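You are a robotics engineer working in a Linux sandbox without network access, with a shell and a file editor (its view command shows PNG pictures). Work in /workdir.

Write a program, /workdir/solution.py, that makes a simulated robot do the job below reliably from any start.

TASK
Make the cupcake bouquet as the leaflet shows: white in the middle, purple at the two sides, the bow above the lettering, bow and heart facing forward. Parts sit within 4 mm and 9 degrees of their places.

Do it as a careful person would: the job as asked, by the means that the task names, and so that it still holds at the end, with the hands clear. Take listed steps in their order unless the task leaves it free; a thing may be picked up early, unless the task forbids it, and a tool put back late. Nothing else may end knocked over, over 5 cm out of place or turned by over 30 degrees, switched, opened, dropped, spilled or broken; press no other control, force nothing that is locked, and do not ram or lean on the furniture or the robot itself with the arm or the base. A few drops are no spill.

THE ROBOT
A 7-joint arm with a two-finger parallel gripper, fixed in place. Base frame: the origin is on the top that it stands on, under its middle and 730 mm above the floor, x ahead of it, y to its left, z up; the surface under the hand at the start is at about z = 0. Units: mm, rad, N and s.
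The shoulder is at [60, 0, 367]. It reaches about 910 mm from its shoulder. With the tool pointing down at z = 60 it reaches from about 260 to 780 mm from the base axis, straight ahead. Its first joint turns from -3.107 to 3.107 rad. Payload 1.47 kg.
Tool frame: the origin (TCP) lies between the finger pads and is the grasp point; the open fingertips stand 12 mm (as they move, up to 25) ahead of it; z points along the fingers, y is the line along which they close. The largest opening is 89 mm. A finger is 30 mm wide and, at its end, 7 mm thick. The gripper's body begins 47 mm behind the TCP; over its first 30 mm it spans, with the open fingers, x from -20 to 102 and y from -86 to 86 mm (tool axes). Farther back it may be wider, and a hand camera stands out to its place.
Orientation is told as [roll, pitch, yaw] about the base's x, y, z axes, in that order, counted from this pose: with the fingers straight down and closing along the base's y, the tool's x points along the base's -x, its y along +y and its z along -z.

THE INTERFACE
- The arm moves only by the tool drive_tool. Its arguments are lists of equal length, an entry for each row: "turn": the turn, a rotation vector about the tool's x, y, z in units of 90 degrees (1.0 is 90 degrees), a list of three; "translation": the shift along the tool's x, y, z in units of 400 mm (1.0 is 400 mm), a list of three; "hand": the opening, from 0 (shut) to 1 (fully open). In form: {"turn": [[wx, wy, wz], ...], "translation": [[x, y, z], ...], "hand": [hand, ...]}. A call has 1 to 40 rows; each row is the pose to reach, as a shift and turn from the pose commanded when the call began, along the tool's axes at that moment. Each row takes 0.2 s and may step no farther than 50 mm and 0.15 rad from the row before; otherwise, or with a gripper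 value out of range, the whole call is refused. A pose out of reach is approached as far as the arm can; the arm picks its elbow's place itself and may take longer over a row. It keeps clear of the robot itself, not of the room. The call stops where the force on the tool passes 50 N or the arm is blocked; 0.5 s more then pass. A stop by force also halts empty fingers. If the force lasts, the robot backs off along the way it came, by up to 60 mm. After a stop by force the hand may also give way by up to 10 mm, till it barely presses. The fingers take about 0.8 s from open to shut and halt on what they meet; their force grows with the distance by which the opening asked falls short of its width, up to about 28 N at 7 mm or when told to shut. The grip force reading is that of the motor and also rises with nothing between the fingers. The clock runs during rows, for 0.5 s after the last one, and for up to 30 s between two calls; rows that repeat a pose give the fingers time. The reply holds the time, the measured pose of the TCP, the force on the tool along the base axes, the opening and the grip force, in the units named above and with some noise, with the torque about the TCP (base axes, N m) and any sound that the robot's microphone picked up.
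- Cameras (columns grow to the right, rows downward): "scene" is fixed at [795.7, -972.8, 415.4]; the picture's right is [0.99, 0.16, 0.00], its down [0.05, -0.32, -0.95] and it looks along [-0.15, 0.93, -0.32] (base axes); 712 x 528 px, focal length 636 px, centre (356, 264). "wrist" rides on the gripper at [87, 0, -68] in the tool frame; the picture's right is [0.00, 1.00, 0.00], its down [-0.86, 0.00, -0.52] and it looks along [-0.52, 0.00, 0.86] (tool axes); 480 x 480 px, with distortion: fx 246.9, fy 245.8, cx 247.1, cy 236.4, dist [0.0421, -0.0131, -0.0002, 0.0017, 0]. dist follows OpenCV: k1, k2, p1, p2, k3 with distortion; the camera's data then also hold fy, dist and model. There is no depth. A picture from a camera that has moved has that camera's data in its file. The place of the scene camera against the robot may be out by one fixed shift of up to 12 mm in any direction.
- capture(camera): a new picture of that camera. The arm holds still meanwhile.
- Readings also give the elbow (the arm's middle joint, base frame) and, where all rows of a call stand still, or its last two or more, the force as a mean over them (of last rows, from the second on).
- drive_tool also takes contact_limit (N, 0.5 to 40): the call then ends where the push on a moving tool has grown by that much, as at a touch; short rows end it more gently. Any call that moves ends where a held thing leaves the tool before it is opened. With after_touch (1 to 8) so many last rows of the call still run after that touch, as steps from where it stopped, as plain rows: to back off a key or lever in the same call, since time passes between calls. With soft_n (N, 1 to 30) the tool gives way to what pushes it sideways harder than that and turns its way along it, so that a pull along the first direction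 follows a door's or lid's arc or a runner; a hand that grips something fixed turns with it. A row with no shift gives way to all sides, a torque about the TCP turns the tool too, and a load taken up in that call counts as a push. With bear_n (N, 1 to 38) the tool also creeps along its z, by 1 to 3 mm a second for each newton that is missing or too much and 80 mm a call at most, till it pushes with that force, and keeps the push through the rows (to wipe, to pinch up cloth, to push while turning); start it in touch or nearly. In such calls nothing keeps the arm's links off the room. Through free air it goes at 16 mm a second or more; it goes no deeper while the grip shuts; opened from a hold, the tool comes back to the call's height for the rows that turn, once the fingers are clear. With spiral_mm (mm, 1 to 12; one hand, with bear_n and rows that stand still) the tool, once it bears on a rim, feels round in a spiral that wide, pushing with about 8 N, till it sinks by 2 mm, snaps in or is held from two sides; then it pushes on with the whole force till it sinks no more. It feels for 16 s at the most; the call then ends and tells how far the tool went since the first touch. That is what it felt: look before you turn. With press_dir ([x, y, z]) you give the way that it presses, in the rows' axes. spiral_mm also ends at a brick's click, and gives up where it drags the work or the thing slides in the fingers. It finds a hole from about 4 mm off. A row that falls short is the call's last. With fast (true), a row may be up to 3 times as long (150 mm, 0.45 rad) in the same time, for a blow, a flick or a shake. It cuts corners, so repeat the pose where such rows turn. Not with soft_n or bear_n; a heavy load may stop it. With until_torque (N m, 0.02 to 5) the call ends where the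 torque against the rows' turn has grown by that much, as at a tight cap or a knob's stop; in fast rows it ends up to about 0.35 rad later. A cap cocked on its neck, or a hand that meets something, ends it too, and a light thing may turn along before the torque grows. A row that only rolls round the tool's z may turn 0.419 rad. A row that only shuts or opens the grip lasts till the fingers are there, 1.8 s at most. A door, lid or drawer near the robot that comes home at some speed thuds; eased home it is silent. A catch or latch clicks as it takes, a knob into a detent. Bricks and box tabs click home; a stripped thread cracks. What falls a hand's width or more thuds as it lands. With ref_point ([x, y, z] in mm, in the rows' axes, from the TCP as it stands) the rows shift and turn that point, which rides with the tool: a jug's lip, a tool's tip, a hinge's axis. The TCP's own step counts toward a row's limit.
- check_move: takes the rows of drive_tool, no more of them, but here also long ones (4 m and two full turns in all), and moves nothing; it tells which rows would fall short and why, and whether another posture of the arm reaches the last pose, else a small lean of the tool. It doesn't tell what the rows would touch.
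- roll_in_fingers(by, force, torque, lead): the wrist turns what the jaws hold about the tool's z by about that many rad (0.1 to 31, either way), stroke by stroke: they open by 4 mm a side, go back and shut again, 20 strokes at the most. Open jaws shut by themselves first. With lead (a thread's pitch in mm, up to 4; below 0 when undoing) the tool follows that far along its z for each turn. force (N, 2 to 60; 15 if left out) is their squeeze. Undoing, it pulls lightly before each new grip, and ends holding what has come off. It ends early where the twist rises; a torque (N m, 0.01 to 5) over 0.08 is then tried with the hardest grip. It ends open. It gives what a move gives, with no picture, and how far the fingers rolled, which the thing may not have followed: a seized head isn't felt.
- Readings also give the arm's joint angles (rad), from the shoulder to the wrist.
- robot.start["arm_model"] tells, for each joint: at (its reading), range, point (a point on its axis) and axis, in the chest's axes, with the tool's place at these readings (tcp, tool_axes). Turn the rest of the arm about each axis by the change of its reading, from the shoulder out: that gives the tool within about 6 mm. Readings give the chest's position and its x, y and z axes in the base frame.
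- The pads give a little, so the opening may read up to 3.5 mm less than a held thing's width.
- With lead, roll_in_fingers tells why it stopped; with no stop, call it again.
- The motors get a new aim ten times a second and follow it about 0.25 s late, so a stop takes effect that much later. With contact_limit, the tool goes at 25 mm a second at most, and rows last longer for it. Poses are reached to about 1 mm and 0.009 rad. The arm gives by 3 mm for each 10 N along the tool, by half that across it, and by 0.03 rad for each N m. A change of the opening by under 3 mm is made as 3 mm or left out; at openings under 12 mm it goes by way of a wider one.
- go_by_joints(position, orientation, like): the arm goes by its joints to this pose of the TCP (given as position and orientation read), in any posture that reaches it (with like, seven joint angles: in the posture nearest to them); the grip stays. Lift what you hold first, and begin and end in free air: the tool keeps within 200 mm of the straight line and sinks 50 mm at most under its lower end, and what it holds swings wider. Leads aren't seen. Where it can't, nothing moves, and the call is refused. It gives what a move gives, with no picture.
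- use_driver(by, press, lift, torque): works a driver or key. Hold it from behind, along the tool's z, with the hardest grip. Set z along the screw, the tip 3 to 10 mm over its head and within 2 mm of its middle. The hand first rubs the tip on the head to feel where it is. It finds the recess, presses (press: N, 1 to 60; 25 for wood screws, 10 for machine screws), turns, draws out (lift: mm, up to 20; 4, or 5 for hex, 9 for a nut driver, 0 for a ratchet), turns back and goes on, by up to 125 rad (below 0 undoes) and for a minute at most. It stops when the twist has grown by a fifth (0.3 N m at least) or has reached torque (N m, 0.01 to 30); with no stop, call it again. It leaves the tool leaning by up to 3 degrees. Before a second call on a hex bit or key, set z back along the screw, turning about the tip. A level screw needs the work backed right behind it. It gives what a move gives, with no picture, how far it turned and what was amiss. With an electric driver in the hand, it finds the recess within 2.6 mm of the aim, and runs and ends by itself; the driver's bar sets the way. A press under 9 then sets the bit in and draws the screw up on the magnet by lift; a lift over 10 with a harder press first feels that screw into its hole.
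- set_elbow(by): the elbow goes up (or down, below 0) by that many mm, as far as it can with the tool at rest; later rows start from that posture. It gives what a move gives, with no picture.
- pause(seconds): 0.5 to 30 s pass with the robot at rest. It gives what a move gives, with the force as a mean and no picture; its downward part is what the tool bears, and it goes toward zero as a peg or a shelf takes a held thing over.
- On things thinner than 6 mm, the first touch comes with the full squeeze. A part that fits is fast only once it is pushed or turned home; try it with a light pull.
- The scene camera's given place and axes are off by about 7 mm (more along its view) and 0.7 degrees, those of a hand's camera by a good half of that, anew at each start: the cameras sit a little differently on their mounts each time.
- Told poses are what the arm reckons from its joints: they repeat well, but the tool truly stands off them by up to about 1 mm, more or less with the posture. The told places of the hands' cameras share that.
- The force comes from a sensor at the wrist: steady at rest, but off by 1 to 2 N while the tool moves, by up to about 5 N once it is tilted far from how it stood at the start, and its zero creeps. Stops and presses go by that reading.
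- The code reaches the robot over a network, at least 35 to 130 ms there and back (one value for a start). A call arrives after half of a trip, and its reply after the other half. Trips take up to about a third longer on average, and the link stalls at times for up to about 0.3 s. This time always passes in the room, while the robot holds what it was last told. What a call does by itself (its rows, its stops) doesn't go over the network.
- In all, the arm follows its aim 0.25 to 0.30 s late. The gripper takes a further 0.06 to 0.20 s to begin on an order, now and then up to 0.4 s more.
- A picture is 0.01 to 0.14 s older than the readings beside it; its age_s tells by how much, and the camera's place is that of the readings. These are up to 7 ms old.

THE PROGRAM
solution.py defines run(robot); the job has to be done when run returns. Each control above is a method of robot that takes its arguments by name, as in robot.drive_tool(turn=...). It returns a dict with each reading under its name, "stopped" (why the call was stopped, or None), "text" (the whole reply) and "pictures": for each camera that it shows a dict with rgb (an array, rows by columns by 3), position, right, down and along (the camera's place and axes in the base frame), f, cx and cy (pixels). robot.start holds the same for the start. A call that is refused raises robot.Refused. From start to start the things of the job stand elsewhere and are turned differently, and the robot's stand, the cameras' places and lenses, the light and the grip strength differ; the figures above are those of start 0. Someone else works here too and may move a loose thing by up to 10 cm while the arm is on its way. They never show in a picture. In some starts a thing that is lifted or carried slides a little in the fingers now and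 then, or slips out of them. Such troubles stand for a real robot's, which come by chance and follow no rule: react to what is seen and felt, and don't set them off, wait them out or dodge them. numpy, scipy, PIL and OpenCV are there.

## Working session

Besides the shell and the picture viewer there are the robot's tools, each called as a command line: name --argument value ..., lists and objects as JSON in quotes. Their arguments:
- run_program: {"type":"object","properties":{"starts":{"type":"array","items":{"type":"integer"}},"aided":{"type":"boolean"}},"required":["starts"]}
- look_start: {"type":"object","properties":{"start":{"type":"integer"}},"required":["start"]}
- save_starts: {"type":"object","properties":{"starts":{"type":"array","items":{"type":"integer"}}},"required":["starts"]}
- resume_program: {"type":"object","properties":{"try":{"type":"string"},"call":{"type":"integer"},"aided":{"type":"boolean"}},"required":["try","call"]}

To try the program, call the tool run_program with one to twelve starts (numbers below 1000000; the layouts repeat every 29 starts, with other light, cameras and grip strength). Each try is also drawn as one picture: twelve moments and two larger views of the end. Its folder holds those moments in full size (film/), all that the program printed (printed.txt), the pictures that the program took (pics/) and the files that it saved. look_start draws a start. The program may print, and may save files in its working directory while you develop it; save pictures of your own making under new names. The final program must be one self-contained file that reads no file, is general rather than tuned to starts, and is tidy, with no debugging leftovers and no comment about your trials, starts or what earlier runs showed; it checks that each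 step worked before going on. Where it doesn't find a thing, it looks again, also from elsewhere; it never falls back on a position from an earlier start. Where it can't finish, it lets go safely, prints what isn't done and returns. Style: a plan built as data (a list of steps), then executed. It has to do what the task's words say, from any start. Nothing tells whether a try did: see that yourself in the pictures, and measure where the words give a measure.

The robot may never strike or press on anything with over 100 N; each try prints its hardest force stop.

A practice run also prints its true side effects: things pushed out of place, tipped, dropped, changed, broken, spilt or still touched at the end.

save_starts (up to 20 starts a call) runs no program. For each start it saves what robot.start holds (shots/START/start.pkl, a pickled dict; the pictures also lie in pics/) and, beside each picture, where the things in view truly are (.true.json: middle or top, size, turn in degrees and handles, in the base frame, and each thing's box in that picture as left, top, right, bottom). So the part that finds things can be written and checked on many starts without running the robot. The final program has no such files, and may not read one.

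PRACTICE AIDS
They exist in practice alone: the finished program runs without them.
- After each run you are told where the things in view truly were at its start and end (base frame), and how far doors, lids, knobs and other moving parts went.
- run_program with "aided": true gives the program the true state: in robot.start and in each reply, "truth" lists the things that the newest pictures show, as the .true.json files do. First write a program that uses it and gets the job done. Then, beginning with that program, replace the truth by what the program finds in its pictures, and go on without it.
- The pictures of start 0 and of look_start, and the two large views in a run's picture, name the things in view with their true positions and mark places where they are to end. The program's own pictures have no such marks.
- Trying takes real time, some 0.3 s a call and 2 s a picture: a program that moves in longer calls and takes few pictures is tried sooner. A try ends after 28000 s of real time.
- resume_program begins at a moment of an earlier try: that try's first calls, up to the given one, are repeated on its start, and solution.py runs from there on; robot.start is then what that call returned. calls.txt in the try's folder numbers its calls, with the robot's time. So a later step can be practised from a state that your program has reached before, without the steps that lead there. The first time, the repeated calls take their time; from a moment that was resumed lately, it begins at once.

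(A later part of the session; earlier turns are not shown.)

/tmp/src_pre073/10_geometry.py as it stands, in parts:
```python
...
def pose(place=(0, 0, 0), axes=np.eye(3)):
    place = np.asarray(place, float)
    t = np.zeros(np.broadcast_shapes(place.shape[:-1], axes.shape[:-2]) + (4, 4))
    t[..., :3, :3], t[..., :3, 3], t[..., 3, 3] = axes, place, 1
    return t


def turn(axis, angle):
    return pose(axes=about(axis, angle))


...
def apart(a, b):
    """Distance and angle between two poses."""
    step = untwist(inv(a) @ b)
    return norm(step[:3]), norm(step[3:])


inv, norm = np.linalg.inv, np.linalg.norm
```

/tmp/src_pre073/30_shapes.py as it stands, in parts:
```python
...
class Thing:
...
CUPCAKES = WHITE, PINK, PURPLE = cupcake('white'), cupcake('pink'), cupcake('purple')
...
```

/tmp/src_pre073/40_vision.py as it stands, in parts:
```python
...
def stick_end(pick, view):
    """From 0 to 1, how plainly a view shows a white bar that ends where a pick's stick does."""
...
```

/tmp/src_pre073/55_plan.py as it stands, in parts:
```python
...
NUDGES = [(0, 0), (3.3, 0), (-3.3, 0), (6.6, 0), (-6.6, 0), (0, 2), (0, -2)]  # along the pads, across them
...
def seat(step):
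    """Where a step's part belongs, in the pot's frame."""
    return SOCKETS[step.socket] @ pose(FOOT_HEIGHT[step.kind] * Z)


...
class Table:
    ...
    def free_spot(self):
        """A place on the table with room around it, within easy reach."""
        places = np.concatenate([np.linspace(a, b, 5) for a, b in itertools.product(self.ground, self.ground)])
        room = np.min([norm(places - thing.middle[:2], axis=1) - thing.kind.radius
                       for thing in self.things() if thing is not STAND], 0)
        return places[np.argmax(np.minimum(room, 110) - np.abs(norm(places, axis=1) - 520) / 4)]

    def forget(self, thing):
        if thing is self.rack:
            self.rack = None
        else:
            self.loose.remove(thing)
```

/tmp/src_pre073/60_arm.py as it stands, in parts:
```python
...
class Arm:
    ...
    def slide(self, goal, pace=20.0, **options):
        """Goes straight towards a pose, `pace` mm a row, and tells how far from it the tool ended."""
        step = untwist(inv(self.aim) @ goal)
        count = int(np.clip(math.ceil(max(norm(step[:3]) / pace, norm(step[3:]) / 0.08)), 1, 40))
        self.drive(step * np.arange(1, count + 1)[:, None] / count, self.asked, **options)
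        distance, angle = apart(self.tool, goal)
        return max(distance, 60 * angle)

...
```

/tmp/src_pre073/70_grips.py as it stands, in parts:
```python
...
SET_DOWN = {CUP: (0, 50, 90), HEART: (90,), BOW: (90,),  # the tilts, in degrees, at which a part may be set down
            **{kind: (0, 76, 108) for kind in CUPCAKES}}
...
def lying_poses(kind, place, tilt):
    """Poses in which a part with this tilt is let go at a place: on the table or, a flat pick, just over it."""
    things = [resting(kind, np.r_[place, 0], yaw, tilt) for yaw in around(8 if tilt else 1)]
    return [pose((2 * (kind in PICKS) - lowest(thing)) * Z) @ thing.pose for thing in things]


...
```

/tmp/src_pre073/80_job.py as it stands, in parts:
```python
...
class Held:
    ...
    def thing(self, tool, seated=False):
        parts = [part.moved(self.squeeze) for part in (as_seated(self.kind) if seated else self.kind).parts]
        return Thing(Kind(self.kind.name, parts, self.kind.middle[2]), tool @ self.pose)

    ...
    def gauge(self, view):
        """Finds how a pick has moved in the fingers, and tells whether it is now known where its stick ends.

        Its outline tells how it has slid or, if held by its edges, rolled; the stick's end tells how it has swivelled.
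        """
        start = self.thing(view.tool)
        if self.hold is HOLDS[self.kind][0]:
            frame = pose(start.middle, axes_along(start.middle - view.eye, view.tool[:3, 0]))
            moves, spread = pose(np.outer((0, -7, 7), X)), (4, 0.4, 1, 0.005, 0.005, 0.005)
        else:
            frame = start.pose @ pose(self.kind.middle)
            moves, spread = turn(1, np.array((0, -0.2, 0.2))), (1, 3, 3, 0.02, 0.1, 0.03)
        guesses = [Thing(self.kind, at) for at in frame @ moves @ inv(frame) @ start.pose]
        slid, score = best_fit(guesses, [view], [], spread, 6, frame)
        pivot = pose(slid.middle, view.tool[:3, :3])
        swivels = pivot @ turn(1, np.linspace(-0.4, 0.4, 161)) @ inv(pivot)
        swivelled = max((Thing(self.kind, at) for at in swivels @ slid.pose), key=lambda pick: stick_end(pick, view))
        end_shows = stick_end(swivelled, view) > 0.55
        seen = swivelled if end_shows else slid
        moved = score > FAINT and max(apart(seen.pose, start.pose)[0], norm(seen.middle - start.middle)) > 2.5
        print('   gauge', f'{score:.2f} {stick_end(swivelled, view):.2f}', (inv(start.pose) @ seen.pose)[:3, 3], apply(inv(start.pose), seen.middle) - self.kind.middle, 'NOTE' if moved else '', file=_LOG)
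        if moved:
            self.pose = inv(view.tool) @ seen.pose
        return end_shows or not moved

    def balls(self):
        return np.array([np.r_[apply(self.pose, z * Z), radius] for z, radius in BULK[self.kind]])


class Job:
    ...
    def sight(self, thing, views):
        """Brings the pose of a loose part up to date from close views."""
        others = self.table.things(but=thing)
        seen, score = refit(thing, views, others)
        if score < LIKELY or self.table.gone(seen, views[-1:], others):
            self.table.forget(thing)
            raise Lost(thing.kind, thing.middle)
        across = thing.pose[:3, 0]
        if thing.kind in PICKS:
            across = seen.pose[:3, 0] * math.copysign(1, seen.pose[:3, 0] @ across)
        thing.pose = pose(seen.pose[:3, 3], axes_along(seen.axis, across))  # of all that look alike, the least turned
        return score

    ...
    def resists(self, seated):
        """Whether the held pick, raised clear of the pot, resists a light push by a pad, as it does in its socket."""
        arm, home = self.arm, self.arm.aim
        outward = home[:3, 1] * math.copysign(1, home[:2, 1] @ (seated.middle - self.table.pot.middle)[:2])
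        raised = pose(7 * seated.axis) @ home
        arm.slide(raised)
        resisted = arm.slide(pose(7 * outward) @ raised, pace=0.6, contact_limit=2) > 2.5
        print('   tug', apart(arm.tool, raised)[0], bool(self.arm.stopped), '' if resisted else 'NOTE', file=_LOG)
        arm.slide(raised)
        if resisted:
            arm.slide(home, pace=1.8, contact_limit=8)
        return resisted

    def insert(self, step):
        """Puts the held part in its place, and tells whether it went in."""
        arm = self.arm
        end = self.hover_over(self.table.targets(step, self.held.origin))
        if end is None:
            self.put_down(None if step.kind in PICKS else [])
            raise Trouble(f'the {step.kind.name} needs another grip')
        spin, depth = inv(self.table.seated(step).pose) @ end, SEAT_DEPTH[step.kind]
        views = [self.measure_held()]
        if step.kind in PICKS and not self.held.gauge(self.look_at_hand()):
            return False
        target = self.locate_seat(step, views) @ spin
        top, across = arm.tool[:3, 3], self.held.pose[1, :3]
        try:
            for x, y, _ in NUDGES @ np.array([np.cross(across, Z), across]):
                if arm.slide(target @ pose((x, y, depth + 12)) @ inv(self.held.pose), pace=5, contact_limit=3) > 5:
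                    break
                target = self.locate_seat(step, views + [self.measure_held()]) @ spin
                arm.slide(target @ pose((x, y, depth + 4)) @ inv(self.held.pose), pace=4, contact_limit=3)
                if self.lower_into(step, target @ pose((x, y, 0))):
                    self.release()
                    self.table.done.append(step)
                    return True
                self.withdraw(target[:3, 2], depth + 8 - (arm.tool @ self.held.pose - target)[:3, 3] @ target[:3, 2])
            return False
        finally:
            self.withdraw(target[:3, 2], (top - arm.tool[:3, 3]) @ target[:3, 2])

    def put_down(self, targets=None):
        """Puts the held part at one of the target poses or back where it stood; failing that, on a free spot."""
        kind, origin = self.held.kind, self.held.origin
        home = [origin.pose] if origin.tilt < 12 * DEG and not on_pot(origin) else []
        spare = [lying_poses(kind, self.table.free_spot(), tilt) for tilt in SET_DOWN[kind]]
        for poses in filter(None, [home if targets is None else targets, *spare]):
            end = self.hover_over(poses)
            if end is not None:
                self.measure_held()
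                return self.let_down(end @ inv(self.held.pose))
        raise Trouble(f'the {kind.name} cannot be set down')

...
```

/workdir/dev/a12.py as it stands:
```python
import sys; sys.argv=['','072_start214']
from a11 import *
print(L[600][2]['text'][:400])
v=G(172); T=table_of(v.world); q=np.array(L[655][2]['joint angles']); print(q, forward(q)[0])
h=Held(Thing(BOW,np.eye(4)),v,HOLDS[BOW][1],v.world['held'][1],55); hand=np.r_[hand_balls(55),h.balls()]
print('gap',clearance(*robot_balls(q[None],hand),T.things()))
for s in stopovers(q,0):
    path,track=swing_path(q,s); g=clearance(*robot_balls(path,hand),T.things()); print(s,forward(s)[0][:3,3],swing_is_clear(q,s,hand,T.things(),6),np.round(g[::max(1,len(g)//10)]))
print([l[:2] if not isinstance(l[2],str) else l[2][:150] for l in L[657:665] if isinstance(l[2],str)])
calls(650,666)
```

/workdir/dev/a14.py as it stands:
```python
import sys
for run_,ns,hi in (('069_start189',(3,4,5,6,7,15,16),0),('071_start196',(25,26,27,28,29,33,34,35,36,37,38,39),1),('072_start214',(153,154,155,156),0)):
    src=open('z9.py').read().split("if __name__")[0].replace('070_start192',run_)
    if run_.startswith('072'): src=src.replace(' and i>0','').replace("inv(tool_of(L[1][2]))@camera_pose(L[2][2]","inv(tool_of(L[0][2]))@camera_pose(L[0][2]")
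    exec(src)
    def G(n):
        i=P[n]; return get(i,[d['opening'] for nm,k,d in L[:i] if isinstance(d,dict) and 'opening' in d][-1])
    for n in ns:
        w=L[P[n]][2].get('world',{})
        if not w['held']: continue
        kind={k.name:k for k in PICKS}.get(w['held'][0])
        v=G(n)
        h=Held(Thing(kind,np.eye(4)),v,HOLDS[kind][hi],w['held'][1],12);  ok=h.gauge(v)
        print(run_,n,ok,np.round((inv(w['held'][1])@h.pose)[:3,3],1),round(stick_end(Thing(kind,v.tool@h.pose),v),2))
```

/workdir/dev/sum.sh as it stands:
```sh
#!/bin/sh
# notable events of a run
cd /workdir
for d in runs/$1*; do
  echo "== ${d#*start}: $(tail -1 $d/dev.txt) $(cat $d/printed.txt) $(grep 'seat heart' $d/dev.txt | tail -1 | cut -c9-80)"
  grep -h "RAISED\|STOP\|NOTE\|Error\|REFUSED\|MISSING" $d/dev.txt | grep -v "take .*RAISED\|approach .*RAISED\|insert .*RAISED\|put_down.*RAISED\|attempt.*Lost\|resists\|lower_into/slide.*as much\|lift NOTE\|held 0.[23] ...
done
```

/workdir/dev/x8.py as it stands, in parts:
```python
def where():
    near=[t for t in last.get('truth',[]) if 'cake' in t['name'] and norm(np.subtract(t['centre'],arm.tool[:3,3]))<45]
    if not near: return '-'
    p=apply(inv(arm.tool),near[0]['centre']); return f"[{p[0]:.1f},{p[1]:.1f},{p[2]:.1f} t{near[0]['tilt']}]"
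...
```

View /tmp/m.png

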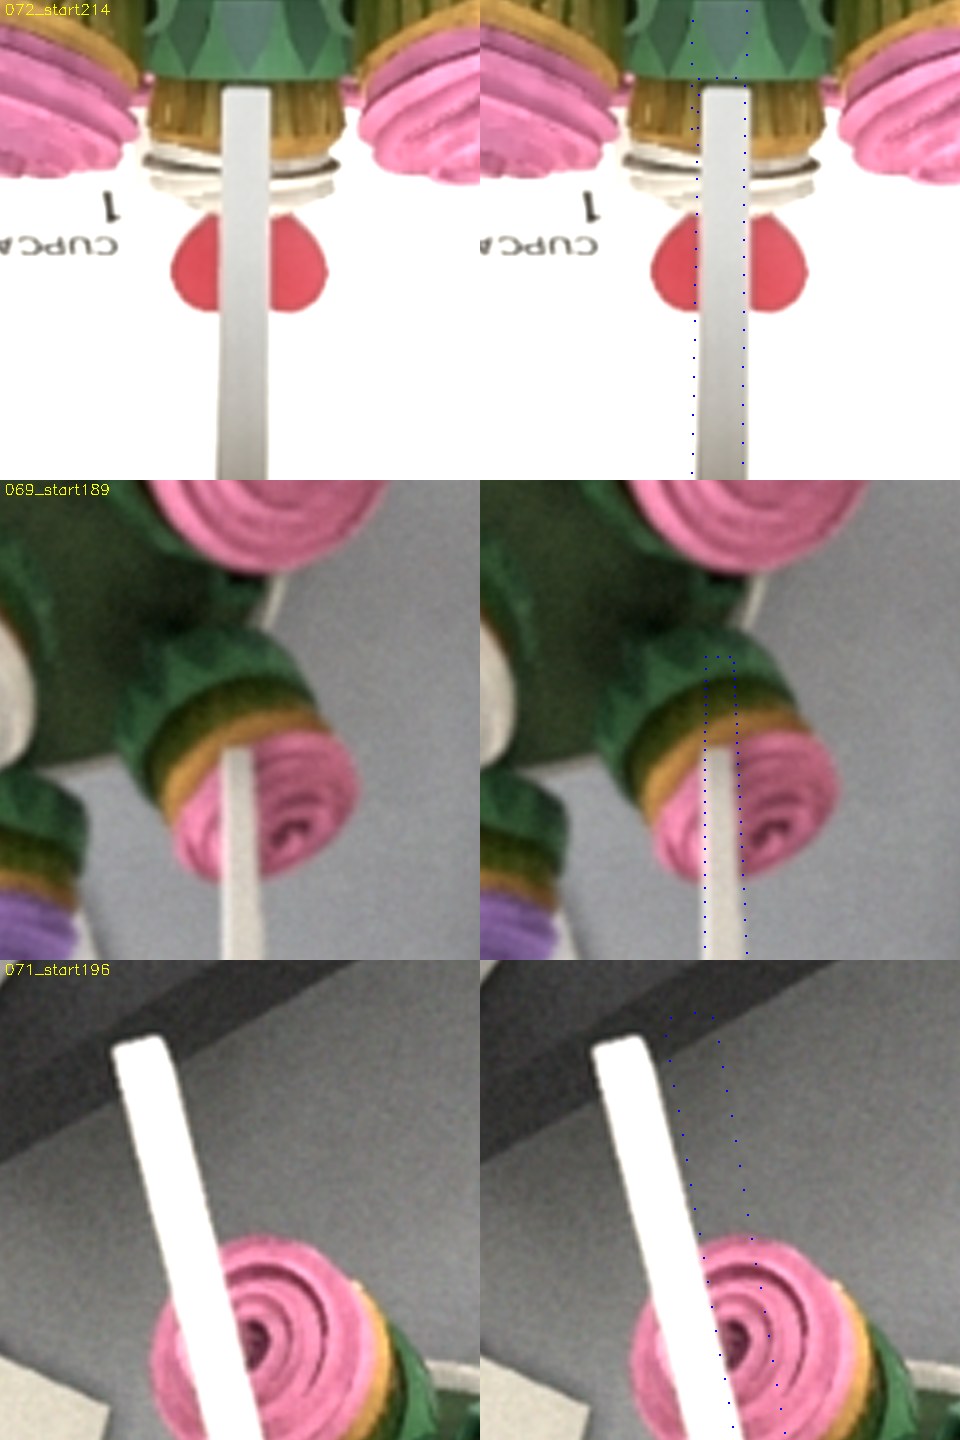

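```bash
cd /workdir; cat > /tmp/e1.py <<'EOF'
import sys; sys.path.insert(0,'dev'); import ed
p='src/80_job.py'
ed.sub(p,"""        swivels = pivot @ turn(1, np.linspace(-0.4, 0.4, 161)) @ inv(pivot)
        swivelled = max((Thing(self.kind, at) for at in swivels @ slid.pose), key=lambda pick: stick_end(pick, view))
        end_shows""","""        angles = np.linspace(-0.4, 0.4, 161)
        picks = [Thing(self.kind, at) for at in pivot @ turn(1, angles) @ inv(pivot) @ slid.pose]
        likelihood = np.where(np.abs(angles) < 0.04, 3, 1)  # mostly it has not swivelled
        swivelled = picks[np.argmax(likelihood * [stick_end(pick, view) for pick in picks])]
        end_shows""")
ed.sub(p,"""        resisted = arm.slide(pose(7 * outward) @ raised, pace=0.6, contact_limit=2) > 2.5
        print('   tug', apart(arm.tool, raised)[0], bool(self.arm.stopped), '' if resisted else 'NOTE', file=_LOG)
        arm.slide(raised)
        if resisted:
""","""        for push in (7 * outward, -7 * outward):  # the second is for where the arm cannot make the first
            fell_short = arm.slide(pose(push) @ raised, pace=0.6, contact_limit=2) > 2.5
            resisted = fell_short and bool(arm.stopped)
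            print('   tug', apart(arm.tool, raised)[0], bool(self.arm.stopped), '' if resisted else 'NOTE', file=_LOG)
            arm.slide(raised)
            if resisted or not fell_short:
                break
        if resisted:
""")
EOF
python3 /tmp/e1.py; cd dev; python3 a14.py | tail -23; python3 a12.py 2>&1 | cut -c1-260
```

```text
069_start189 3 True [0. 0. 0.] 0.94
069_start189 4 True [20.8 -1.   2.5] 0.95
069_start189 5 True [20.8 -1.   2.6] 0.95
069_start189 6 True [0. 0. 0.] 0.65
069_start189 7 True [0. 0. 0.] 0.08
069_start189 15 True [-0.  0.  0.] 0.82
069_start189 16 True [0. 0. 0.] 0.0
071_start196 25 True [-0. -0.  0.] 0.0
071_start196 26 True [-0. -0.  0.] 0.7
071_start196 27 True [-0. -0.  0.] 0.71
071_start196 28 True [-0. -0.  0.] 0.77
071_start196 29 False [ 6.6 -2.  -1.7] 0.0
071_start196 33 False [18.1  2.4  1.2] 0.0
071_start196 34 False [ 2.  -1.2 -1. ] 0.0
071_start196 35 True [-0.  0.  0.] 0.88
071_start196 36 True [-0.  0.  0.] 0.88
071_start196 37 True [-0.  0.  0.] 0.86
071_start196 38 False [ 2.7 -2.8 -1. ] 0.0
071_start196 39 True [8.5 0.4 0.6] 0.93
072_start214 153 True [ 0.  0. -0.] 0.0
072_start214 154 True [ 0.  0. -0.] 0.46
072_start214 155 True [ 0.  0. -0.] 0.46
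072_start214 156 True [-0. -0.  0.] 0.0
time_s: 823.0
position: [352.6, 10.6, 143.8]
orientation: [-3.135, -1.468, 2.353]
force: [3.5, -1.4, -0.1]
moment: [0.0, -0.03, -0.22]
opening: 55.7
grip_force: 20.7
joint angles: [1.41, 0.798, -0.312, 2.63, -1.208, 1.37, 0.159]
elbow: [114.9, 239.1, 536.0]
out of reach, approached as far as the arm can: row 12 (row 12: the arm would meet the robot's body; short by 3.0 mm and 0.0 rad)
joints allow
[-1.8   0.81  0.57  2.74 -2.12 -0.21 -0.09] [[  0.47   0.77   0.43 305.99]
 [  0.58  -0.64   0.51 -16.41]
 [  0.66   0.01  -0.75  80.58]
 [  0.     0.     0.     1.  ]]
gap [8.79]
[-1.67  0.45  0.57  2.81 -2.1  -0.49  0.1 ] [305.99 -16.41 140.58] False [9. 8. 7. 6. 4. 4. 3. 3. 5. 4. 4. 4. 6. 7. 8.]
[-1.58  0.48  0.6   2.74 -2.06 -0.48  0.17] [334.96 -18.34 140.58] True [  9.   7.   3.   0.  -3.  -6.  -9. -10. -11. -11. -11. -12. -10. -13.]
[-1.68  0.44  0.45  2.74 -2.28 -0.58  0.17] [280.29 -46.8  140.58] True [ 9. 10. 11. 12. 12. 13. 14. 13. 14. 14. 15. 17. 17. 18. 21.]
[-1.52  0.06  0.52  2.81 -2.15 -0.82  0.36] [305.99 -16.41 210.58] False [ 9.  7.  5.  4. -0.  1.  4.  8. 11. 17. 26. 35.]
[-1.48  0.22  0.69  2.62 -2.14 -0.71  0.56] [368.76 -20.6  210.58] False [  9.   1.  -6. -12. -13. -21. -30. -29. -19.  -6.   9.]
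[-1.71  0.16  0.4   2.68 -2.45 -0.9   0.36] [250.31 -82.26 210.58] True [ 9. 10. 11. 10. 11. 14. 22. 25. 30. 39. 45. 45.]
[-1.42 -0.31  0.45  2.7  -2.24 -1.19  0.7 ] [305.99 -16.41 310.58] False [ 9.  6. -2. -6. -4. -1. 12. 31. 45. 45. 45. 45.]
[-1.83  0.05  1.2   2.34 -2.26 -0.94  1.03] [417.05 -23.82 310.58] False [  9. -10. -24. -35. -24.   1.  10.  26.  45.  45.  45.]
[-1.55 -0.04  0.1   2.47 -2.61 -1.29  0.5 ] [ 207.48 -132.92  310.58] True [ 9. 14. 16. 21. 12. 10. 29. 45. 45. 45. 45.]
[ 0.14 -0.2  -0.19  1.93 -2.12 -0.21 -0.09] [619.71  76.63 590.05] False [  9.   4.  -3. -19. -31. -31.  -1.  34.  45.  45.  45.]
[ 0.14 -0.2  -0.19  1.93 -0.04  1.41  0.03] [479.07 -27.95 440.  ] False [  9. -22. -58. -61. -35.  12.  39.  45.  45.  45.  45.  45.]
[]
650 ['close_on', 'grip'] [325.3 -15.7  30.6] [ 1.  -2.   0.5] 58.5 0.0 
651 ['close_on', 'grip'] [325.3 -15.7  30.7] [ 1.  -1.9  0.7] 55.7 21.8 
652 ['close_on', 'await_steady_grip'] [325.3 -15.7  30.7] [ 1.1 -2.   0.6] 55.7 22.0 
653 ['close_on', 'await_steady_grip'] [325.4 -15.7  30.7] [ 1.  -2.   0.7] 55.7 21.9 
654 ['withdraw', 'slide'] [325.7 -15.8  38.3] [ 0.9 -1.9  0.3] 55.7 21.7 
655 ['withdraw', 'slide'] [306.1 -15.8  80.8] [ 1.2 -1.9  0. ] 55.7 22.4 
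657 ['let_down', 'slide'] [306.8 -15.5  31.2] [ 1.2 -1.8  0.1] 55.7 21.7 
658 ['release', 'grip'] [306.8 -15.6  31.2] [ 1.2 -1.8  0.3] 64.4 0.0 
659 ['withdraw', 'slide'] [306.2 -15.2 101.1] [ 1.1 -1.7  0. ] 64.4 0.1 
660 ['<genexpr>', 'swing'] [306.7 -15.  161.4] [ 1.3 -1.9  0.2] 64.4 0.0 
661 ['<genexpr>', 'swing'] [307.1 -15.3 331.5] [ 1.1 -2.   0.2] 64.4 0.1 
662 ['<genexpr>', 'swing'] [ 498.5 -136.9  396.7] [ 3.  -1.6  0.2] 64.4 0.2 
663 ['<genexpr>', 'swing'] [ 566.5 -230.   488.9] [ 2.7 -1.4  0.1] 64.4 0.1 
664 ['<genexpr>', 'swing'] [ 545.7 -209.6  475.7] [ 2.2 -1.2 -0.3] 64.4 0.0 
665 ['<genexpr>', 'swing'] [479.5 -25.8 440. ] [ 1.  -1.5  0. ] 64.4 0.2 
```

```bash
cd /workdir/dev; ls -t | head -8; cat a13.py; echo ----; cat a10.py; echo ---; cat a9.py
```

```text
a15.py
a14.py
a13.py
a12.py
a11.py
a10.py
a9.py
a8.py
from env import *
for run in sorted(glob.glob('/workdir/runs/0[5-7]*')):
    if os.path.exists(run+'/log.pkl') and run.split('/')[-1][:3]>'052':
        L=pickle.load(open(run+'/log.pkl','rb'))
        for i,(n,k,d) in enumerate(L):
            if isinstance(d,dict) and 'out of reach' in d.get('text',''): print(run[-12:],i,d['tag'].split('/')[-2],d['text'].split('can:')[1].split('\n')[0][-75:],d.get('stopped'))
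----
from a8 import *
@functools.cache
def truth(layout):
    out=[]
    for f in glob.glob(f'/workdir/shots/{layout}/pics/*.true.json'):
        d=json.load(open(f)); d=d if isinstance(d,list) else d['things']
        out+=[t.get('centre') or t['middle'] for t in d if 'cupcake' in t['name']]
    return np.array(out)
rows=[]
for a,b in A:
    if 'close_on' in a['tag']:
        run,p=b['name'].split(); ls=open(f'/workdir/runs/{run}/dev.txt').read().split('\n'); i=[j for j,l in enumerate(ls) if f' {p} measure_held' in l][0]
        S=[(np.array(l[l.index('<'):].split('[')[1].split(']')[0].split(),float),float(l.split('] t')[1].split('>')[0]),l.count('V')) for l in ls[i-5:i] if ' sight ' in l]
        T=truth(int(run.split('start')[1])%29)
        if len(S)<2 or S[-1][1]>3: continue
        t=T[norm(T[:,:2]-S[-1][0][:2],axis=1).argmin()]
        if norm(t[:2]-S[-1][0][:2])>9: continue
        tool=camera_pose(a['pic'])@inv(a['mount']); y=unit(tool[:2,1]); x=unit(tool[:2,0]-y*(tool[:2,0]@y))
        rows.append([math.asin(-tool[2,0])/DEG,t[2]]+[v for s in S[-2:] for v in((s[0]-t)[:2]@x,(s[0]-t)[:2]@y,s[0][2]-t[2]-4)])
R=np.array(rows); print(len(R))
for lean in(-30,-15,0,15,30,45):
  for zz in((24,28),(25,26,27)):
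    m=(np.abs(R[:,0]-lean)<5)&np.isin(np.round(R[:,1]),zz)
    if m.sum(): print(lean,zz,m.sum(),R[m,2:].mean(0),R[m,2:].std(0),np.abs(R[m,2:]).max(0)[[0,3]])
---
from a8 import *
want=['058_start142 p81','058_start148 p78','056_start104 p77','072_start223 p81','066_start185 p86','072_start200 p81','055_start171 p101','072_start214 p92']
ims=[];lab=[]
for a,b in A:
    if b['name'] in want:
        va,vb=mk(a),mk(b); at=b['world']['held'][1]; kind=KINDS[b['world']['held'][0]]
        run,p=b['name'].split(); L=pickle.load(open(f'/workdir/runs/{run}/log.pkl','rb'))
        P=[i for i,(n,k,d) in enumerate(L) if isinstance(d,dict) and 'wrist' in d.get('pictures',{})]
        tool=[tool_of(d) for n,k,d in L[:P[int(p[1:])]] if isinstance(d,dict) and 'await' in d.get('tag','')][-1]
        env._LOG=io.StringIO(); h=Held(Thing(kind,tool@at),va,HOLDS[kind][0],at,b['op']); st=h.thing(vb.tool); h.follow(vb,False)
        ls=open(f'/workdir/runs/{run}/dev.txt').read().split('\n'); i=[j for j,l in enumerate(ls) if f' {p} measure_held' in l][0]
        print(b['name'],(inv(va.tool)@tool)[:3,3],re.sub(r'\s+',' ',env._LOG.getvalue()),'\n   ',[l[l.index('<'):][:75] for l in ls[i-5:i] if ' sight ' in l])
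        ims+=[draw(va,[Thing(kind,tool@at)],apply(va.tool,10*Z),80,1.25,edges=False),draw(vb,[st],apply(vb.tool,10*Z),80,1.25,edges=False)]; lab+=[b['name'][9:],'']
sheet(ims,8,'/tmp/m.png',1,lab)
```

```bash
cd /workdir/dev; time python3 a10.py 2>&1 | tail -12 | cut -c1-200
```

```text
509
-30 (24, 28) 1 [ 1.09 -0.74  0.2   0.93 -0.32  0.1 ] [0. 0. 0. 0. 0. 0.] [1.09 0.93]
-15 (24, 28) 9 [ 0.04 -0.17  0.6  -0.05  0.03 -0.14] [0.28 1.26 0.45 0.56 1.14 0.38] [0.68 1.1 ]
0 (24, 28) 86 [ 0.07  0.09 -0.   -0.3   0.1  -0.72] [0.85 0.85 1.05 0.86 0.8  0.8 ] [2.19 2.47]
0 (25, 26, 27) 6 [ 0.11 -0.18 -1.37 -1.04 -0.34 -1.57] [1.96 0.95 0.36 2.16 1.08 0.51] [3.03 3.39]
15 (24, 28) 336 [-0.6   0.08 -0.34 -1.39  0.02 -1.21] [0.97 0.73 0.65 0.83 0.6  0.77] [3.18 4.09]
15 (25, 26, 27) 15 [-0.11 -0.66 -0.27 -0.58 -0.21 -0.82] [1.74 1.08 1.01 1.86 1.06 0.82] [3.61 3.44]
30 (24, 28) 50 [-1.18 -0.14 -0.8  -1.87 -0.18 -1.29] [0.78 0.73 0.59 1.   0.6  0.67] [3.22 4.6 ]
45 (24, 28) 1 [-2.5  -0.09 -1.5  -3.31  0.08 -1.9 ] [0. 0. 0. 0. 0. 0.] [2.5  3.31]
real	0m0.861s
user	0m0.779s
sys	0m0.057s
```

```bash
cd /workdir; dev/sum.sh 072_start223 170 | head -40; dev/sum.sh 072_start199 170 | head -30
```

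```text
== 223: real 1458 cpu 247 calls 760 pics 266 Stopped because no pink cupcake was found. Not done: pink cupcake (back left), heart (back), bow (front). 
   held 0.82 44.5 2.0 [-2.67 -0.57  1.26] [ -0.01 -37.8    0.01] NOTE
c287 p82 locate_seat [pink cupcake@back left [V]] RAISED Lost('the pot is not where it was')
301 STOP insert/lower_into/slide stopped in row 10: the held thing left the tool
   held 0.70 44.0 1.1 [-5.25 -0.07  0.75] [ 0.   -0.25 -0.  ] NOTE
   seat pink cupcake back left 1 score 0.02 tilt 0.0 0.1 [ 0.17  0.01 -0.01] NOTE
   seat pink cupcake back left 3 score 0.03 tilt 0.7 0.7 [-0.46  0.31 -0.66] NOTE
c312 p92 check_seat [pink cupcake@back left [V]] RAISED Lost('the pink cupcake is not where it was')
   on pot NOTE pink cupcake 0.6163844611177449 [-44.61  64.72 131.45] [0.44 0.37 0.82]
c359 p107 attempt [pink cupcake@front left] RAISED Trouble('the pink cupcake has shifted')
   held 0.16 44.5 1.8 [ 0.17 -0.04  0.17] [ 0.   -0.06  0.  ] NOTE
453 STOP fetch/take/withdraw/slide stopped in row 5: the held thing left the tool
   held 0.00 47.2 2.1 [ 4.86 -0.02  3.15] [ 0.   -0.01 -0.  ] NOTE
   held 0.00 43.2 0.1 [-3.24 -0.   -5.22] [-0.  0. -0.] NOTE
c465 p132 measure_held [] RAISED Lost('the pink cupcake is not where it was')
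499 STOP insert/hover_over/go_to_work/go/travel/<genexpr>/swing the held thing left the tool
   held 0.00 43.2 0.0 [-3.25 -0.   -5.21] [ 0. -0. -0.] NOTE
c500 p142 measure_held [] RAISED Lost('the pink cupcake is not where it was')
MISSING ['pink cupcake']
MISSING ['pink cupcake']
MISSING ['pink cupcake']
MISSING ['pink cupcake']
MISSING ['pink cupcake']
c608 p193 attempt [pink cupcake@back left] RAISED Trouble('no pink cupcake was found')
MISSING ['pink cupcake']
MISSING ['pink cupcake']
c658 p217 attempt [pink cupcake@back left] RAISED Trouble('no pink cupcake was found')
MISSING ['pink cupcake']
MISSING ['pink cupcake']
c708 p241 attempt [pink cupcake@back left] RAISED Trouble('no pink cupcake was found')
MISSING ['pink cupcake']
MISSING ['pink cupcake']
c758 p265 attempt [pink cupcake@back left] RAISED Trouble('no pink cupcake was found')
== 199: real 1332 cpu 224 calls 487 pics 137 Stopped because the pink cupcake cannot be set down. Not done: pink cupcake (back left), pink cupcake (back right), pink cupcake (front left), pink cupcake (front right), white cupcake (middle), heart (back), bow (front). 
c162 p46 measure_held [] RAISED Lost('the stem cup is not where it was')
c213 p58 sight [<stem cup [197.3  68.6  29. ] t0.0> [V V]] RAISED Lost('the stem cup is not where it was')
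   on pot NOTE stem cup 0.15276354246856452 [  7.02 -90.58 113.56] [-0.03  0.12  0.99]
MISSING ['stem cup']
c294 p86 attempt [stem cup@middle] RAISED Trouble('no stem cup can be gripped')
   held 0.76 44.1 2.0 [ 6.76 -0.17 -5.04] [-0.04  8.71  0.01] NOTE
   held 0.43 44.1 1.7 [-4.   -0.06  2.85] [-0.05 -4.04 -0.01] NOTE
   held 0.70 43.7 1.0 [ 4.79  0.35 -7.09] [ -0.01 -12.72  -0.05] NOTE
   held 0.79 43.7 1.8 [ 7.67  0.28 -6.53] [-0.01 -8.75  0.01] NOTE
c477 p135 attempt [pink cupcake@back left] RAISED Trouble('the pink cupcake did not go in')
c477 p135 attempt [pink cupcake@back left] RAISED Trouble('the pink cupcake cannot be set down')
c477 p135 attempt [pink cupcake@back right] RAISED Trouble('the pink cupcake cannot be set down')
c477 p135 attempt [pink cupcake@back right] RAISED Trouble('the pink cupcake cannot be set down')
c477 p135 attempt [pink cupcake@front left] RAISED Trouble('the pink cupcake cannot be set down')
c477 p135 attempt [pink cupcake@front left] RAISED Trouble('the pink cupcake cannot be set down')
c477 p135 attempt [pink cupcake@front right] RAISED Trouble('the pink cupcake cannot be set down')
c477 p135 attempt [pink cupcake@front right] RAISED Trouble('the pink cupcake cannot be set down')
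c477 p135 attempt [pink cupcake@back left] RAISED Trouble('the pink cupcake cannot be set down')
c477 p135 attempt [pink cupcake@back left] RAISED Trouble('the pink cupcake cannot be set down')
c477 p135 attempt [pink cupcake@back right] RAISED Trouble('the pink cupcake cannot be set down')
c477 p135 attempt [pink cupcake@back right] RAISED Trouble('the pink cupcake cannot be set down')
c477 p135 attempt [pink cupcake@front left] RAISED Trouble('the pink cupcake cannot be set down')
c477 p135 attempt [pink cupcake@front left] RAISED Trouble('the pink cupcake cannot be set down')
c477 p135 attempt [pink cupcake@front right] RAISED Trouble('the pink cupcake cannot be set down')
c477 p135 attempt [pink cupcake@front right] RAISED Trouble('the pink cupcake cannot be set down')
c477 p135 attempt [pink cupcake@back left] RAISED Trouble('the pink cupcake cannot be set down')
c477 p135 attempt [pink cupcake@back left] RAISED Trouble('the pink cupcake cannot be set down')
c477 p135 attempt [pink cupcake@back right] RAISED Trouble('the pink cupcake cannot be set down')
c477 p135 attempt [pink cupcake@back right] RAISED Trouble('the pink cupcake cannot be set down')
```

```bash
cd /workdir; grep -n "" runs/072_start199/dev.txt | sed -n '/held 0.76 44.1/,/did not go in/p' | cut -c1-150 | grep -v "  pot \|locate_seat" | head -60; grep -B6 "held 0.76 44.1" runs/072_start199/dev.txt | cut -c1-150
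```

```text
251:   held 0.76 44.1 2.0 [ 6.76 -0.17 -5.04] [-0.04  8.71  0.01] NOTE
252:c439 p123 measure_held [] -> V (0.5s)
253:   held 0.43 44.1 1.7 [-4.   -0.06  2.85] [-0.05 -4.04 -0.01] NOTE
254:c442 p124 measure_held [] -> V (0.4s)
257:444 STOP execute/attempt/insert/lower_into/slide stopped in row 10: the force on the tool changed by as much as was asked; the commanded pose now 
258:   held 0.70 43.7 1.0 [ 4.79  0.35 -7.09] [ -0.01 -12.72  -0.05] NOTE
259:c445 p125 measure_held [] -> V (0.5s)
260:   held 0.43 43.7 1.1 [-0.25 -0.12 -0.26] [ 0.   -0.55 -0.  ] 
261:c448 p126 measure_held [] -> V (0.6s)
264:450 STOP execute/attempt/insert/lower_into/slide stopped in row 10: the force on the tool changed by as much as was asked; the commanded pose now 
265:   held 0.66 44.1 1.8 [-0.52  0.16 -0.55] [-0.02  3.22 -0.01] 
266:c451 p127 measure_held [] -> V (0.7s)
267:   held 0.43 43.7 1.5 [-0.3   0.02 -0.32] [-0.04  1.04 -0.01] 
268:c454 p128 measure_held [] -> V (0.8s)
271:456 STOP execute/attempt/insert/lower_into/slide stopped in row 10: the force on the tool changed by as much as was asked; the commanded pose now 
272:   held 0.79 43.7 1.8 [ 7.67  0.28 -6.53] [-0.01 -8.75  0.01] NOTE
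273:c457 p129 measure_held [] -> V (0.4s)
274:   held 0.49 43.7 1.4 [-0.09 -0.14 -0.09] [-0.01  0.78 -0.01] 
275:c460 p130 measure_held [] -> V (0.5s)
278:462 STOP execute/attempt/insert/lower_into/slide stopped in row 5: the force on the tool changed by as much as was asked; the commanded pose now l
279:   held 0.69 43.7 1.3 [-0.07 -0.14 -0.07] [-0.01  0.99 -0.01] 
280:c463 p131 measure_held [] -> V (0.5s)
281:   held 0.49 43.7 1.9 [-0.09 -0.22 -0.09] [-0.01  0.78 -0.01] 
282:c466 p132 measure_held [] -> V (0.6s)
285:468 STOP execute/attempt/insert/lower_into/slide stopped in row 6: the force on the tool changed by as much as was asked; the commanded pose now l
286:   held 0.72 43.7 2.1 [-0.    0.11 -0.  ] [-0.   -0.13 -0.  ] 
287:c469 p133 measure_held [] -> V (0.1s)
288:   held 0.55 43.7 1.3 [-0.18 -0.15 -0.19] [ 0.02 -1.71  0.02] 
289:c472 p134 measure_held [] -> V (0.5s)
292:474 STOP execute/attempt/insert/lower_into/slide stopped in row 6: the force on the tool changed by as much as was asked; the commanded pose now l
293:   held 0.70 44.1 2.0 [0.03 0.16 0.03] [ 0.01  0.35 -0.  ] 
294:c475 p135 measure_held [] -> V (0.1s)
295:c477 p135 insert [pink cupcake@back left] -> False (8.7s)
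296:c477 p135 attempt [pink cupcake@back left] RAISED Trouble('the pink cupcake did not go in')
   pot 0.52 [ 0.12 -0.47 -0.01 -0.01  0.   -0.01]
c434 p121 locate_seat [pink cupcake@back left [V]] -> T[ 330.9 -395.4  102.3] (0.1s)
   held 0.53 44.1 1.6 [-0.1   0.06 -0.1 ] [0.01 1.63 0.  ] 
c436 p122 measure_held [] -> V (0.5s)
   pot 0.45 [-0.   -0.59 -0.16 -0.02  0.   -0.02]
c436 p122 locate_seat [pink cupcake@back left [V V]] -> T[ 330.9 -395.2  102.2] (0.1s)
   held 0.76 44.1 2.0 [ 6.76 -0.17 -5.04] [-0.04  8.71  0.01] NOTE
```

```bash
cd /workdir; sed -n 80,170p src/55_plan.py
```

```text
        near = [view for view in views if view.shows(thing.middle) and norm(view.eye - thing.middle) < 650]
        colour, area = coverage(thing, near, others)
        return area > 300 and colour < 0.45

    def update(self, views, held=None):
        """Takes in what a set of views from above shows, and seeks what is missing."""
        self.update_pot(views)
        for thing in [thing for thing in self.loose + [self.rack] if thing]:
            seeing = [view for view in views if view.shows(thing.middle)]
            others = self.things(but=thing)
            if len(seeing) > 1 and evidence(thing, seeing, others) < 0.25 or self.gone(thing, views, others):
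                self.forget(thing)
        for kind in (CUP, LEAFLET, PURPLE, PINK, HEART, BOW, RACK, WHITE):
            if kind is LEAFLET:
                self.leaflet = find_leaflet(views, self.things(but=self.leaflet)) or self.leaflet
            elif kind is RACK:
                self.rack = self.rack or find_fixture(RACK, views, self.things())
            else:
                self.loose += find_parts(kind, self.missing(held)[kind], views, self.things())
        for kind in self.missing(held) if self.pot and self.ground else ():
            self.search_pot(kind, [view for view in views if view.shows(self.pot.middle)])
        self.ground = self.ground or [thing.middle[:2] for thing in self.loose]
        if self.rack:
            self.orient_rack()

    def orient_rack(self):
        """The picks stand at the rack's -x end, and face the way that it does."""
        picks = [thing for thing in self.loose if thing.kind in PICKS]
        if picks and all(apply(inv(self.rack.pose), pick.middle)[0] > 50 for pick in picks):
            self.rack.pose = self.rack.pose @ turn(2, math.pi)
        for pick in picks:
            if pick.pose[:3, 0] @ self.rack.pose[:3, 0] < 0:
                pick.pose = pick.pose @ turn(2, math.pi)

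    def pot_stands_at(self, at, views):
        """Whether the views show the pot, and on the whole what has been put on it, at this pose.

        Once the cupcakes hide it, the pattern of their colours may stand for it.
        """
        bouquet, others = Thing(self.bouquet(), at), self.around_pot()
        seated = [Thing(step.kind, at @ at_rest(step)) for step in self.done]
        bare, whole = evidence(Thing(POT, at), views, others + seated), evidence(bouquet, views, others)
        hidden = sum(thing.kind in CUPCAKES for thing in seated) > 5
        return bare + whole > 2 * FAINT or hidden and whole > 0.2 and coverage(bouquet, views, others)[0] > 0.8

    def update_pot(self, views):
        seeing = [view for view in views if not self.pot or view.shows(self.pot.middle)]
        if seeing and not (self.pot and self.pot_stands_at(self.pot.pose, seeing)):
            found = find_fixture(POT, views, self.around_pot(), self.bouquet())
            self.pot = Thing(POT, found.pose) if found else self.pot
        if seeing:
            self.pot_gone = not self.pot or self.gone(self.pot, seeing, self.things(but=self.pot))

    def search_pot(self, kind, views):
        """Seeks a part that has come down on the pot; if that happens to be its place, the step is done."""
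        stages = {step.stage for step in PLAN if step.kind is kind}
        vacant = [step for step in PLAN if step not in self.done and step.stage in stages]
        if not vacant or len(views) < 2:
            return
        known = self.things()
        found = [best_fit([self.seated(step._replace(kind=kind)) for step in vacant], views, known, LOOSE, 10)]
        found += [settle(kind, at[:3, 3], views, known, floor) for floor in (80, 115)
                  for at in candidates(kind, views, known, 3, floor) if norm((at - self.pot.pose)[:2, 3]) < 110]
        thing, score = max(found, key=lambda pair: pair[1])
        print('   on pot NOTE', kind.name, score, apply(inv(self.pot.pose), thing.middle), thing.axis, file=_LOG)
        if score > LIKELY:
            steps = [step for step in vacant if step.kind is kind and in_place(thing, self.seated(step))]
            self.done.append(steps[0]) if steps else self.loose.append(Thing(kind, thing.pose))

    def refine(self, things, views):
        for thing in filter(None, things):
            seeing = [view for view in views if view.shows(thing.middle)]
            nearest = sorted(seeing, key=lambda view: norm(view.eye - thing.middle))[:5]
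            thing.pose = fit(thing, nearest, self.things(but=thing), FLAT if thing is self.rack else LOOSE / 3, 4).pose

    def free_spot(self):
        """A place on the table with room around it, within easy reach."""
        places = np.concatenate([np.linspace(a, b, 5) for a, b in itertools.product(self.ground, self.ground)])
        room = np.min([norm(places - thing.middle[:2], axis=1) - thing.kind.radius
                       for thing in self.things() if thing is not STAND], 0)
        return places[np.argmax(np.minimum(room, 110) - np.abs(norm(places, axis=1) - 520) / 4)]

    def forget(self, thing):
        if thing is self.rack:
            self.rack = None
        else:
            self.loose.remove(thing)
```

```bash
cd /workdir; cat > /tmp/e2.py <<'EOF'
import sys; sys.path.insert(0,'dev'); import ed
p='src/80_job.py'
ed.sub('src/55_plan.py','''    def free_spot(self):
        """A place on the table with room around it, within easy reach."""''','''    def free_spot(self, reach=520):
        """A place on the table with room around it, at about this distance from the robot."""''',
 "np.abs(norm(places, axis=1) - 520) / 4)]","np.abs(norm(places, axis=1) - reach) / 4)]")
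ed.sub(p,"""        spare = [lying_poses(kind, self.table.free_spot(), tilt) for tilt in SET_DOWN[kind]]
        for poses in filter(None, [home if targets is None else targets, *spare]):
""","""        spots = [self.table.free_spot(reach) for reach in (520, 400, 640)]
        spare = [lying_poses(kind, spot, tilt) for tilt in SET_DOWN[kind] for spot in spots]
        for poses in filter(None, [home if targets is None else targets, *spare[:3], home, *spare[3:]]):
""")
ed.sub(p,"""        self.table.forget(thing)
        off_centre =""","""        self.table.forget(thing)
        if thing.kind in CUPCAKES:  # rounded edges make them look farther off
            thing.pose = pose(1.3 * arm.tool[:3, 0] * (1, 1, 0)) @ thing.pose
        off_centre =""")
ed.sub(p,"""    def balls(self):""","""    def nudges(self):
        \"\"\"Shifts, in the part's axes, with which to try its seat. A cupcake goes the way that its cup has pushed it.\"\"\"
        first, across = self.pose, self.pose[1, :3]
        for x, y in NUDGES[:3] if self.kind in CUPCAKES else NUDGES:
            pushed = np.clip((first - self.pose)[0, 3], -4, 4) * (self.kind in CUPCAKES)
            yield ((pushed or x) * np.cross(across, Z) + y * across)[:2]

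    def balls(self):""")
ed.sub(p,"""        top, across = arm.tool[:3, 3], self.held.pose[1, :3]
        try:
            for x, y, _ in NUDGES @ np.array([np.cross(across, Z), across]):
""","""        top = arm.tool[:3, 3]
        try:
            for x, y in self.held.nudges():
""")
EOF
python3 /tmp/e2.py; dev/build.sh; awk 'length>120' <(cat src/*.py | grep -v _LOG) | head; cat dev/wrap.py | head -70
```

```text
2141 solution.py


# ======== dev wrapper
import pickle as _pk, time as _time, sys as _sys, traceback as _tb
_LOG=open('dev.txt','w',buffering=1)
np.set_printoptions(precision=2,suppress=True,linewidth=170)
class Rec:
    def __init__(s,r):
        s._r=r; s.Refused=r.Refused; s.start=r.start; s.log=[('start',{},s._strip(r.start))]; s.pics=1
    def _strip(s,d):
        return {k:({c:{a:b for a,b in p.items() if a!='rgb'} for c,p in v.items()} if k=='pictures' else v) for k,v in d.items()}
    def __getattr__(s,n):
        def f(**k):
            tag='/'.join(x.name for x in _tb.extract_stack()[:-1] if x.filename==_tb.extract_stack()[-1].filename and x.name not in('run','_run','g','picture','look','drive','<module>'))
            try: d=getattr(s._r,n)(**k)
            except s.Refused as e:
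                s.log.append((n,k,str(e))); print(len(s.log)-1,'REFUSED',tag,str(e)[:200],np.round(k.get('position',0)),np.round(k.get('like',0),2),file=_LOG); raise
            e=s._strip(d); e['tag']=tag
            J=_JOB[0] if _JOB else None
            if n=='capture' and J:
                s.pics+=1; T=J.table
                e['world']=dict(error=J.lens.error.copy() if J.lens else None,cast=J.lens.cast if J.lens else None,things=[(t.kind.name,t.pose.copy()) for t in [T.pot,T.rack,T.leaflet]+T.loose if t],done=[globals().get("_FULL",PLAN).index(x) for x in T.done],held=(J.held.kind.name,J.held.pose.copy()) if J.held else None)
            s.log.append((n,k,e))
            if d.get('stopped') or d.get('sound'): print(len(s.log)-1,'STOP',tag,d.get('stopped'),d.get('sound'),d.get('force'),file=_LOG)
            return d
        return f
_JOB=[]; _REC=[]
def _fmt(x):
    if isinstance(x,Thing): return f'<{x.kind.name} {x.middle.round(1)} t{angle_between(x.axis,Z)/DEG:.1f}>'
    if isinstance(x,Step): return f'{x.kind.name}@{x.socket}'
    if isinstance(x,Kind): return x.name
    if isinstance(x,(float,np.floating)): return f'{x:.2f}'
    if isinstance(x,(list,tuple)): return '['+' '.join(_fmt(y) for y in x[:8])+']'
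    if isinstance(x,np.ndarray): return str(x) if x.size<8 else 'T'+str(x[:3,3].round(1)) if x.shape==(4,4) else 'A'
    if isinstance(x,View): return 'V'
    return str(x)[:60]
def _trace(cls,name):
    f=getattr(cls,name,None)
    if f is None: return
    def g(s,*a,**k):
        t0=_time.process_time()
        try: r=f(s,*a,**k)
        except Exception as e:
            print(f'c{len(_REC[0].log)-1} p{_REC[0].pics-1}',name,_fmt(a),'RAISED',repr(e),file=_LOG); raise
        print(f'c{len(_REC[0].log)-1} p{_REC[0].pics-1}',name,_fmt(a),'->',_fmt(r),f'({_time.process_time()-t0:.1f}s)',file=_LOG)
        if name=='update': print('    ',_fmt([s.pot,s.rack,s.leaflet]),' '.join(_fmt(t) for t in s.loose),'MISSING' if s.missing(*a[1:]) else '',[k.name for k in s.missing(*a[1:])],file=_LOG)
        return r
    setattr(cls,name,g)
for _n in 'begin attempt approach sight take measure_held insert check_seat put_down find_missing inspect_pot locate_seat review gauge_pick'.split(): _trace(Job,_n)
_trace(Table,'update')
_i0=Job.__init__
def _i(s,r): _i0(s,r); _JOB.append(s)
Job.__init__=_i
_run=run
def run(robot):
    r=Rec(robot); _REC.append(r); t0=_time.time()
    try: _run(r)
    except Exception: _tb.print_exc(file=_LOG); raise
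    finally:
        _pk.dump(r.log,open('log.pkl','wb')); print('real',round(_time.time()-t0),'cpu',round(_time.process_time()),'calls',len(r.log),'pics',r.pics,file=_LOG)
```

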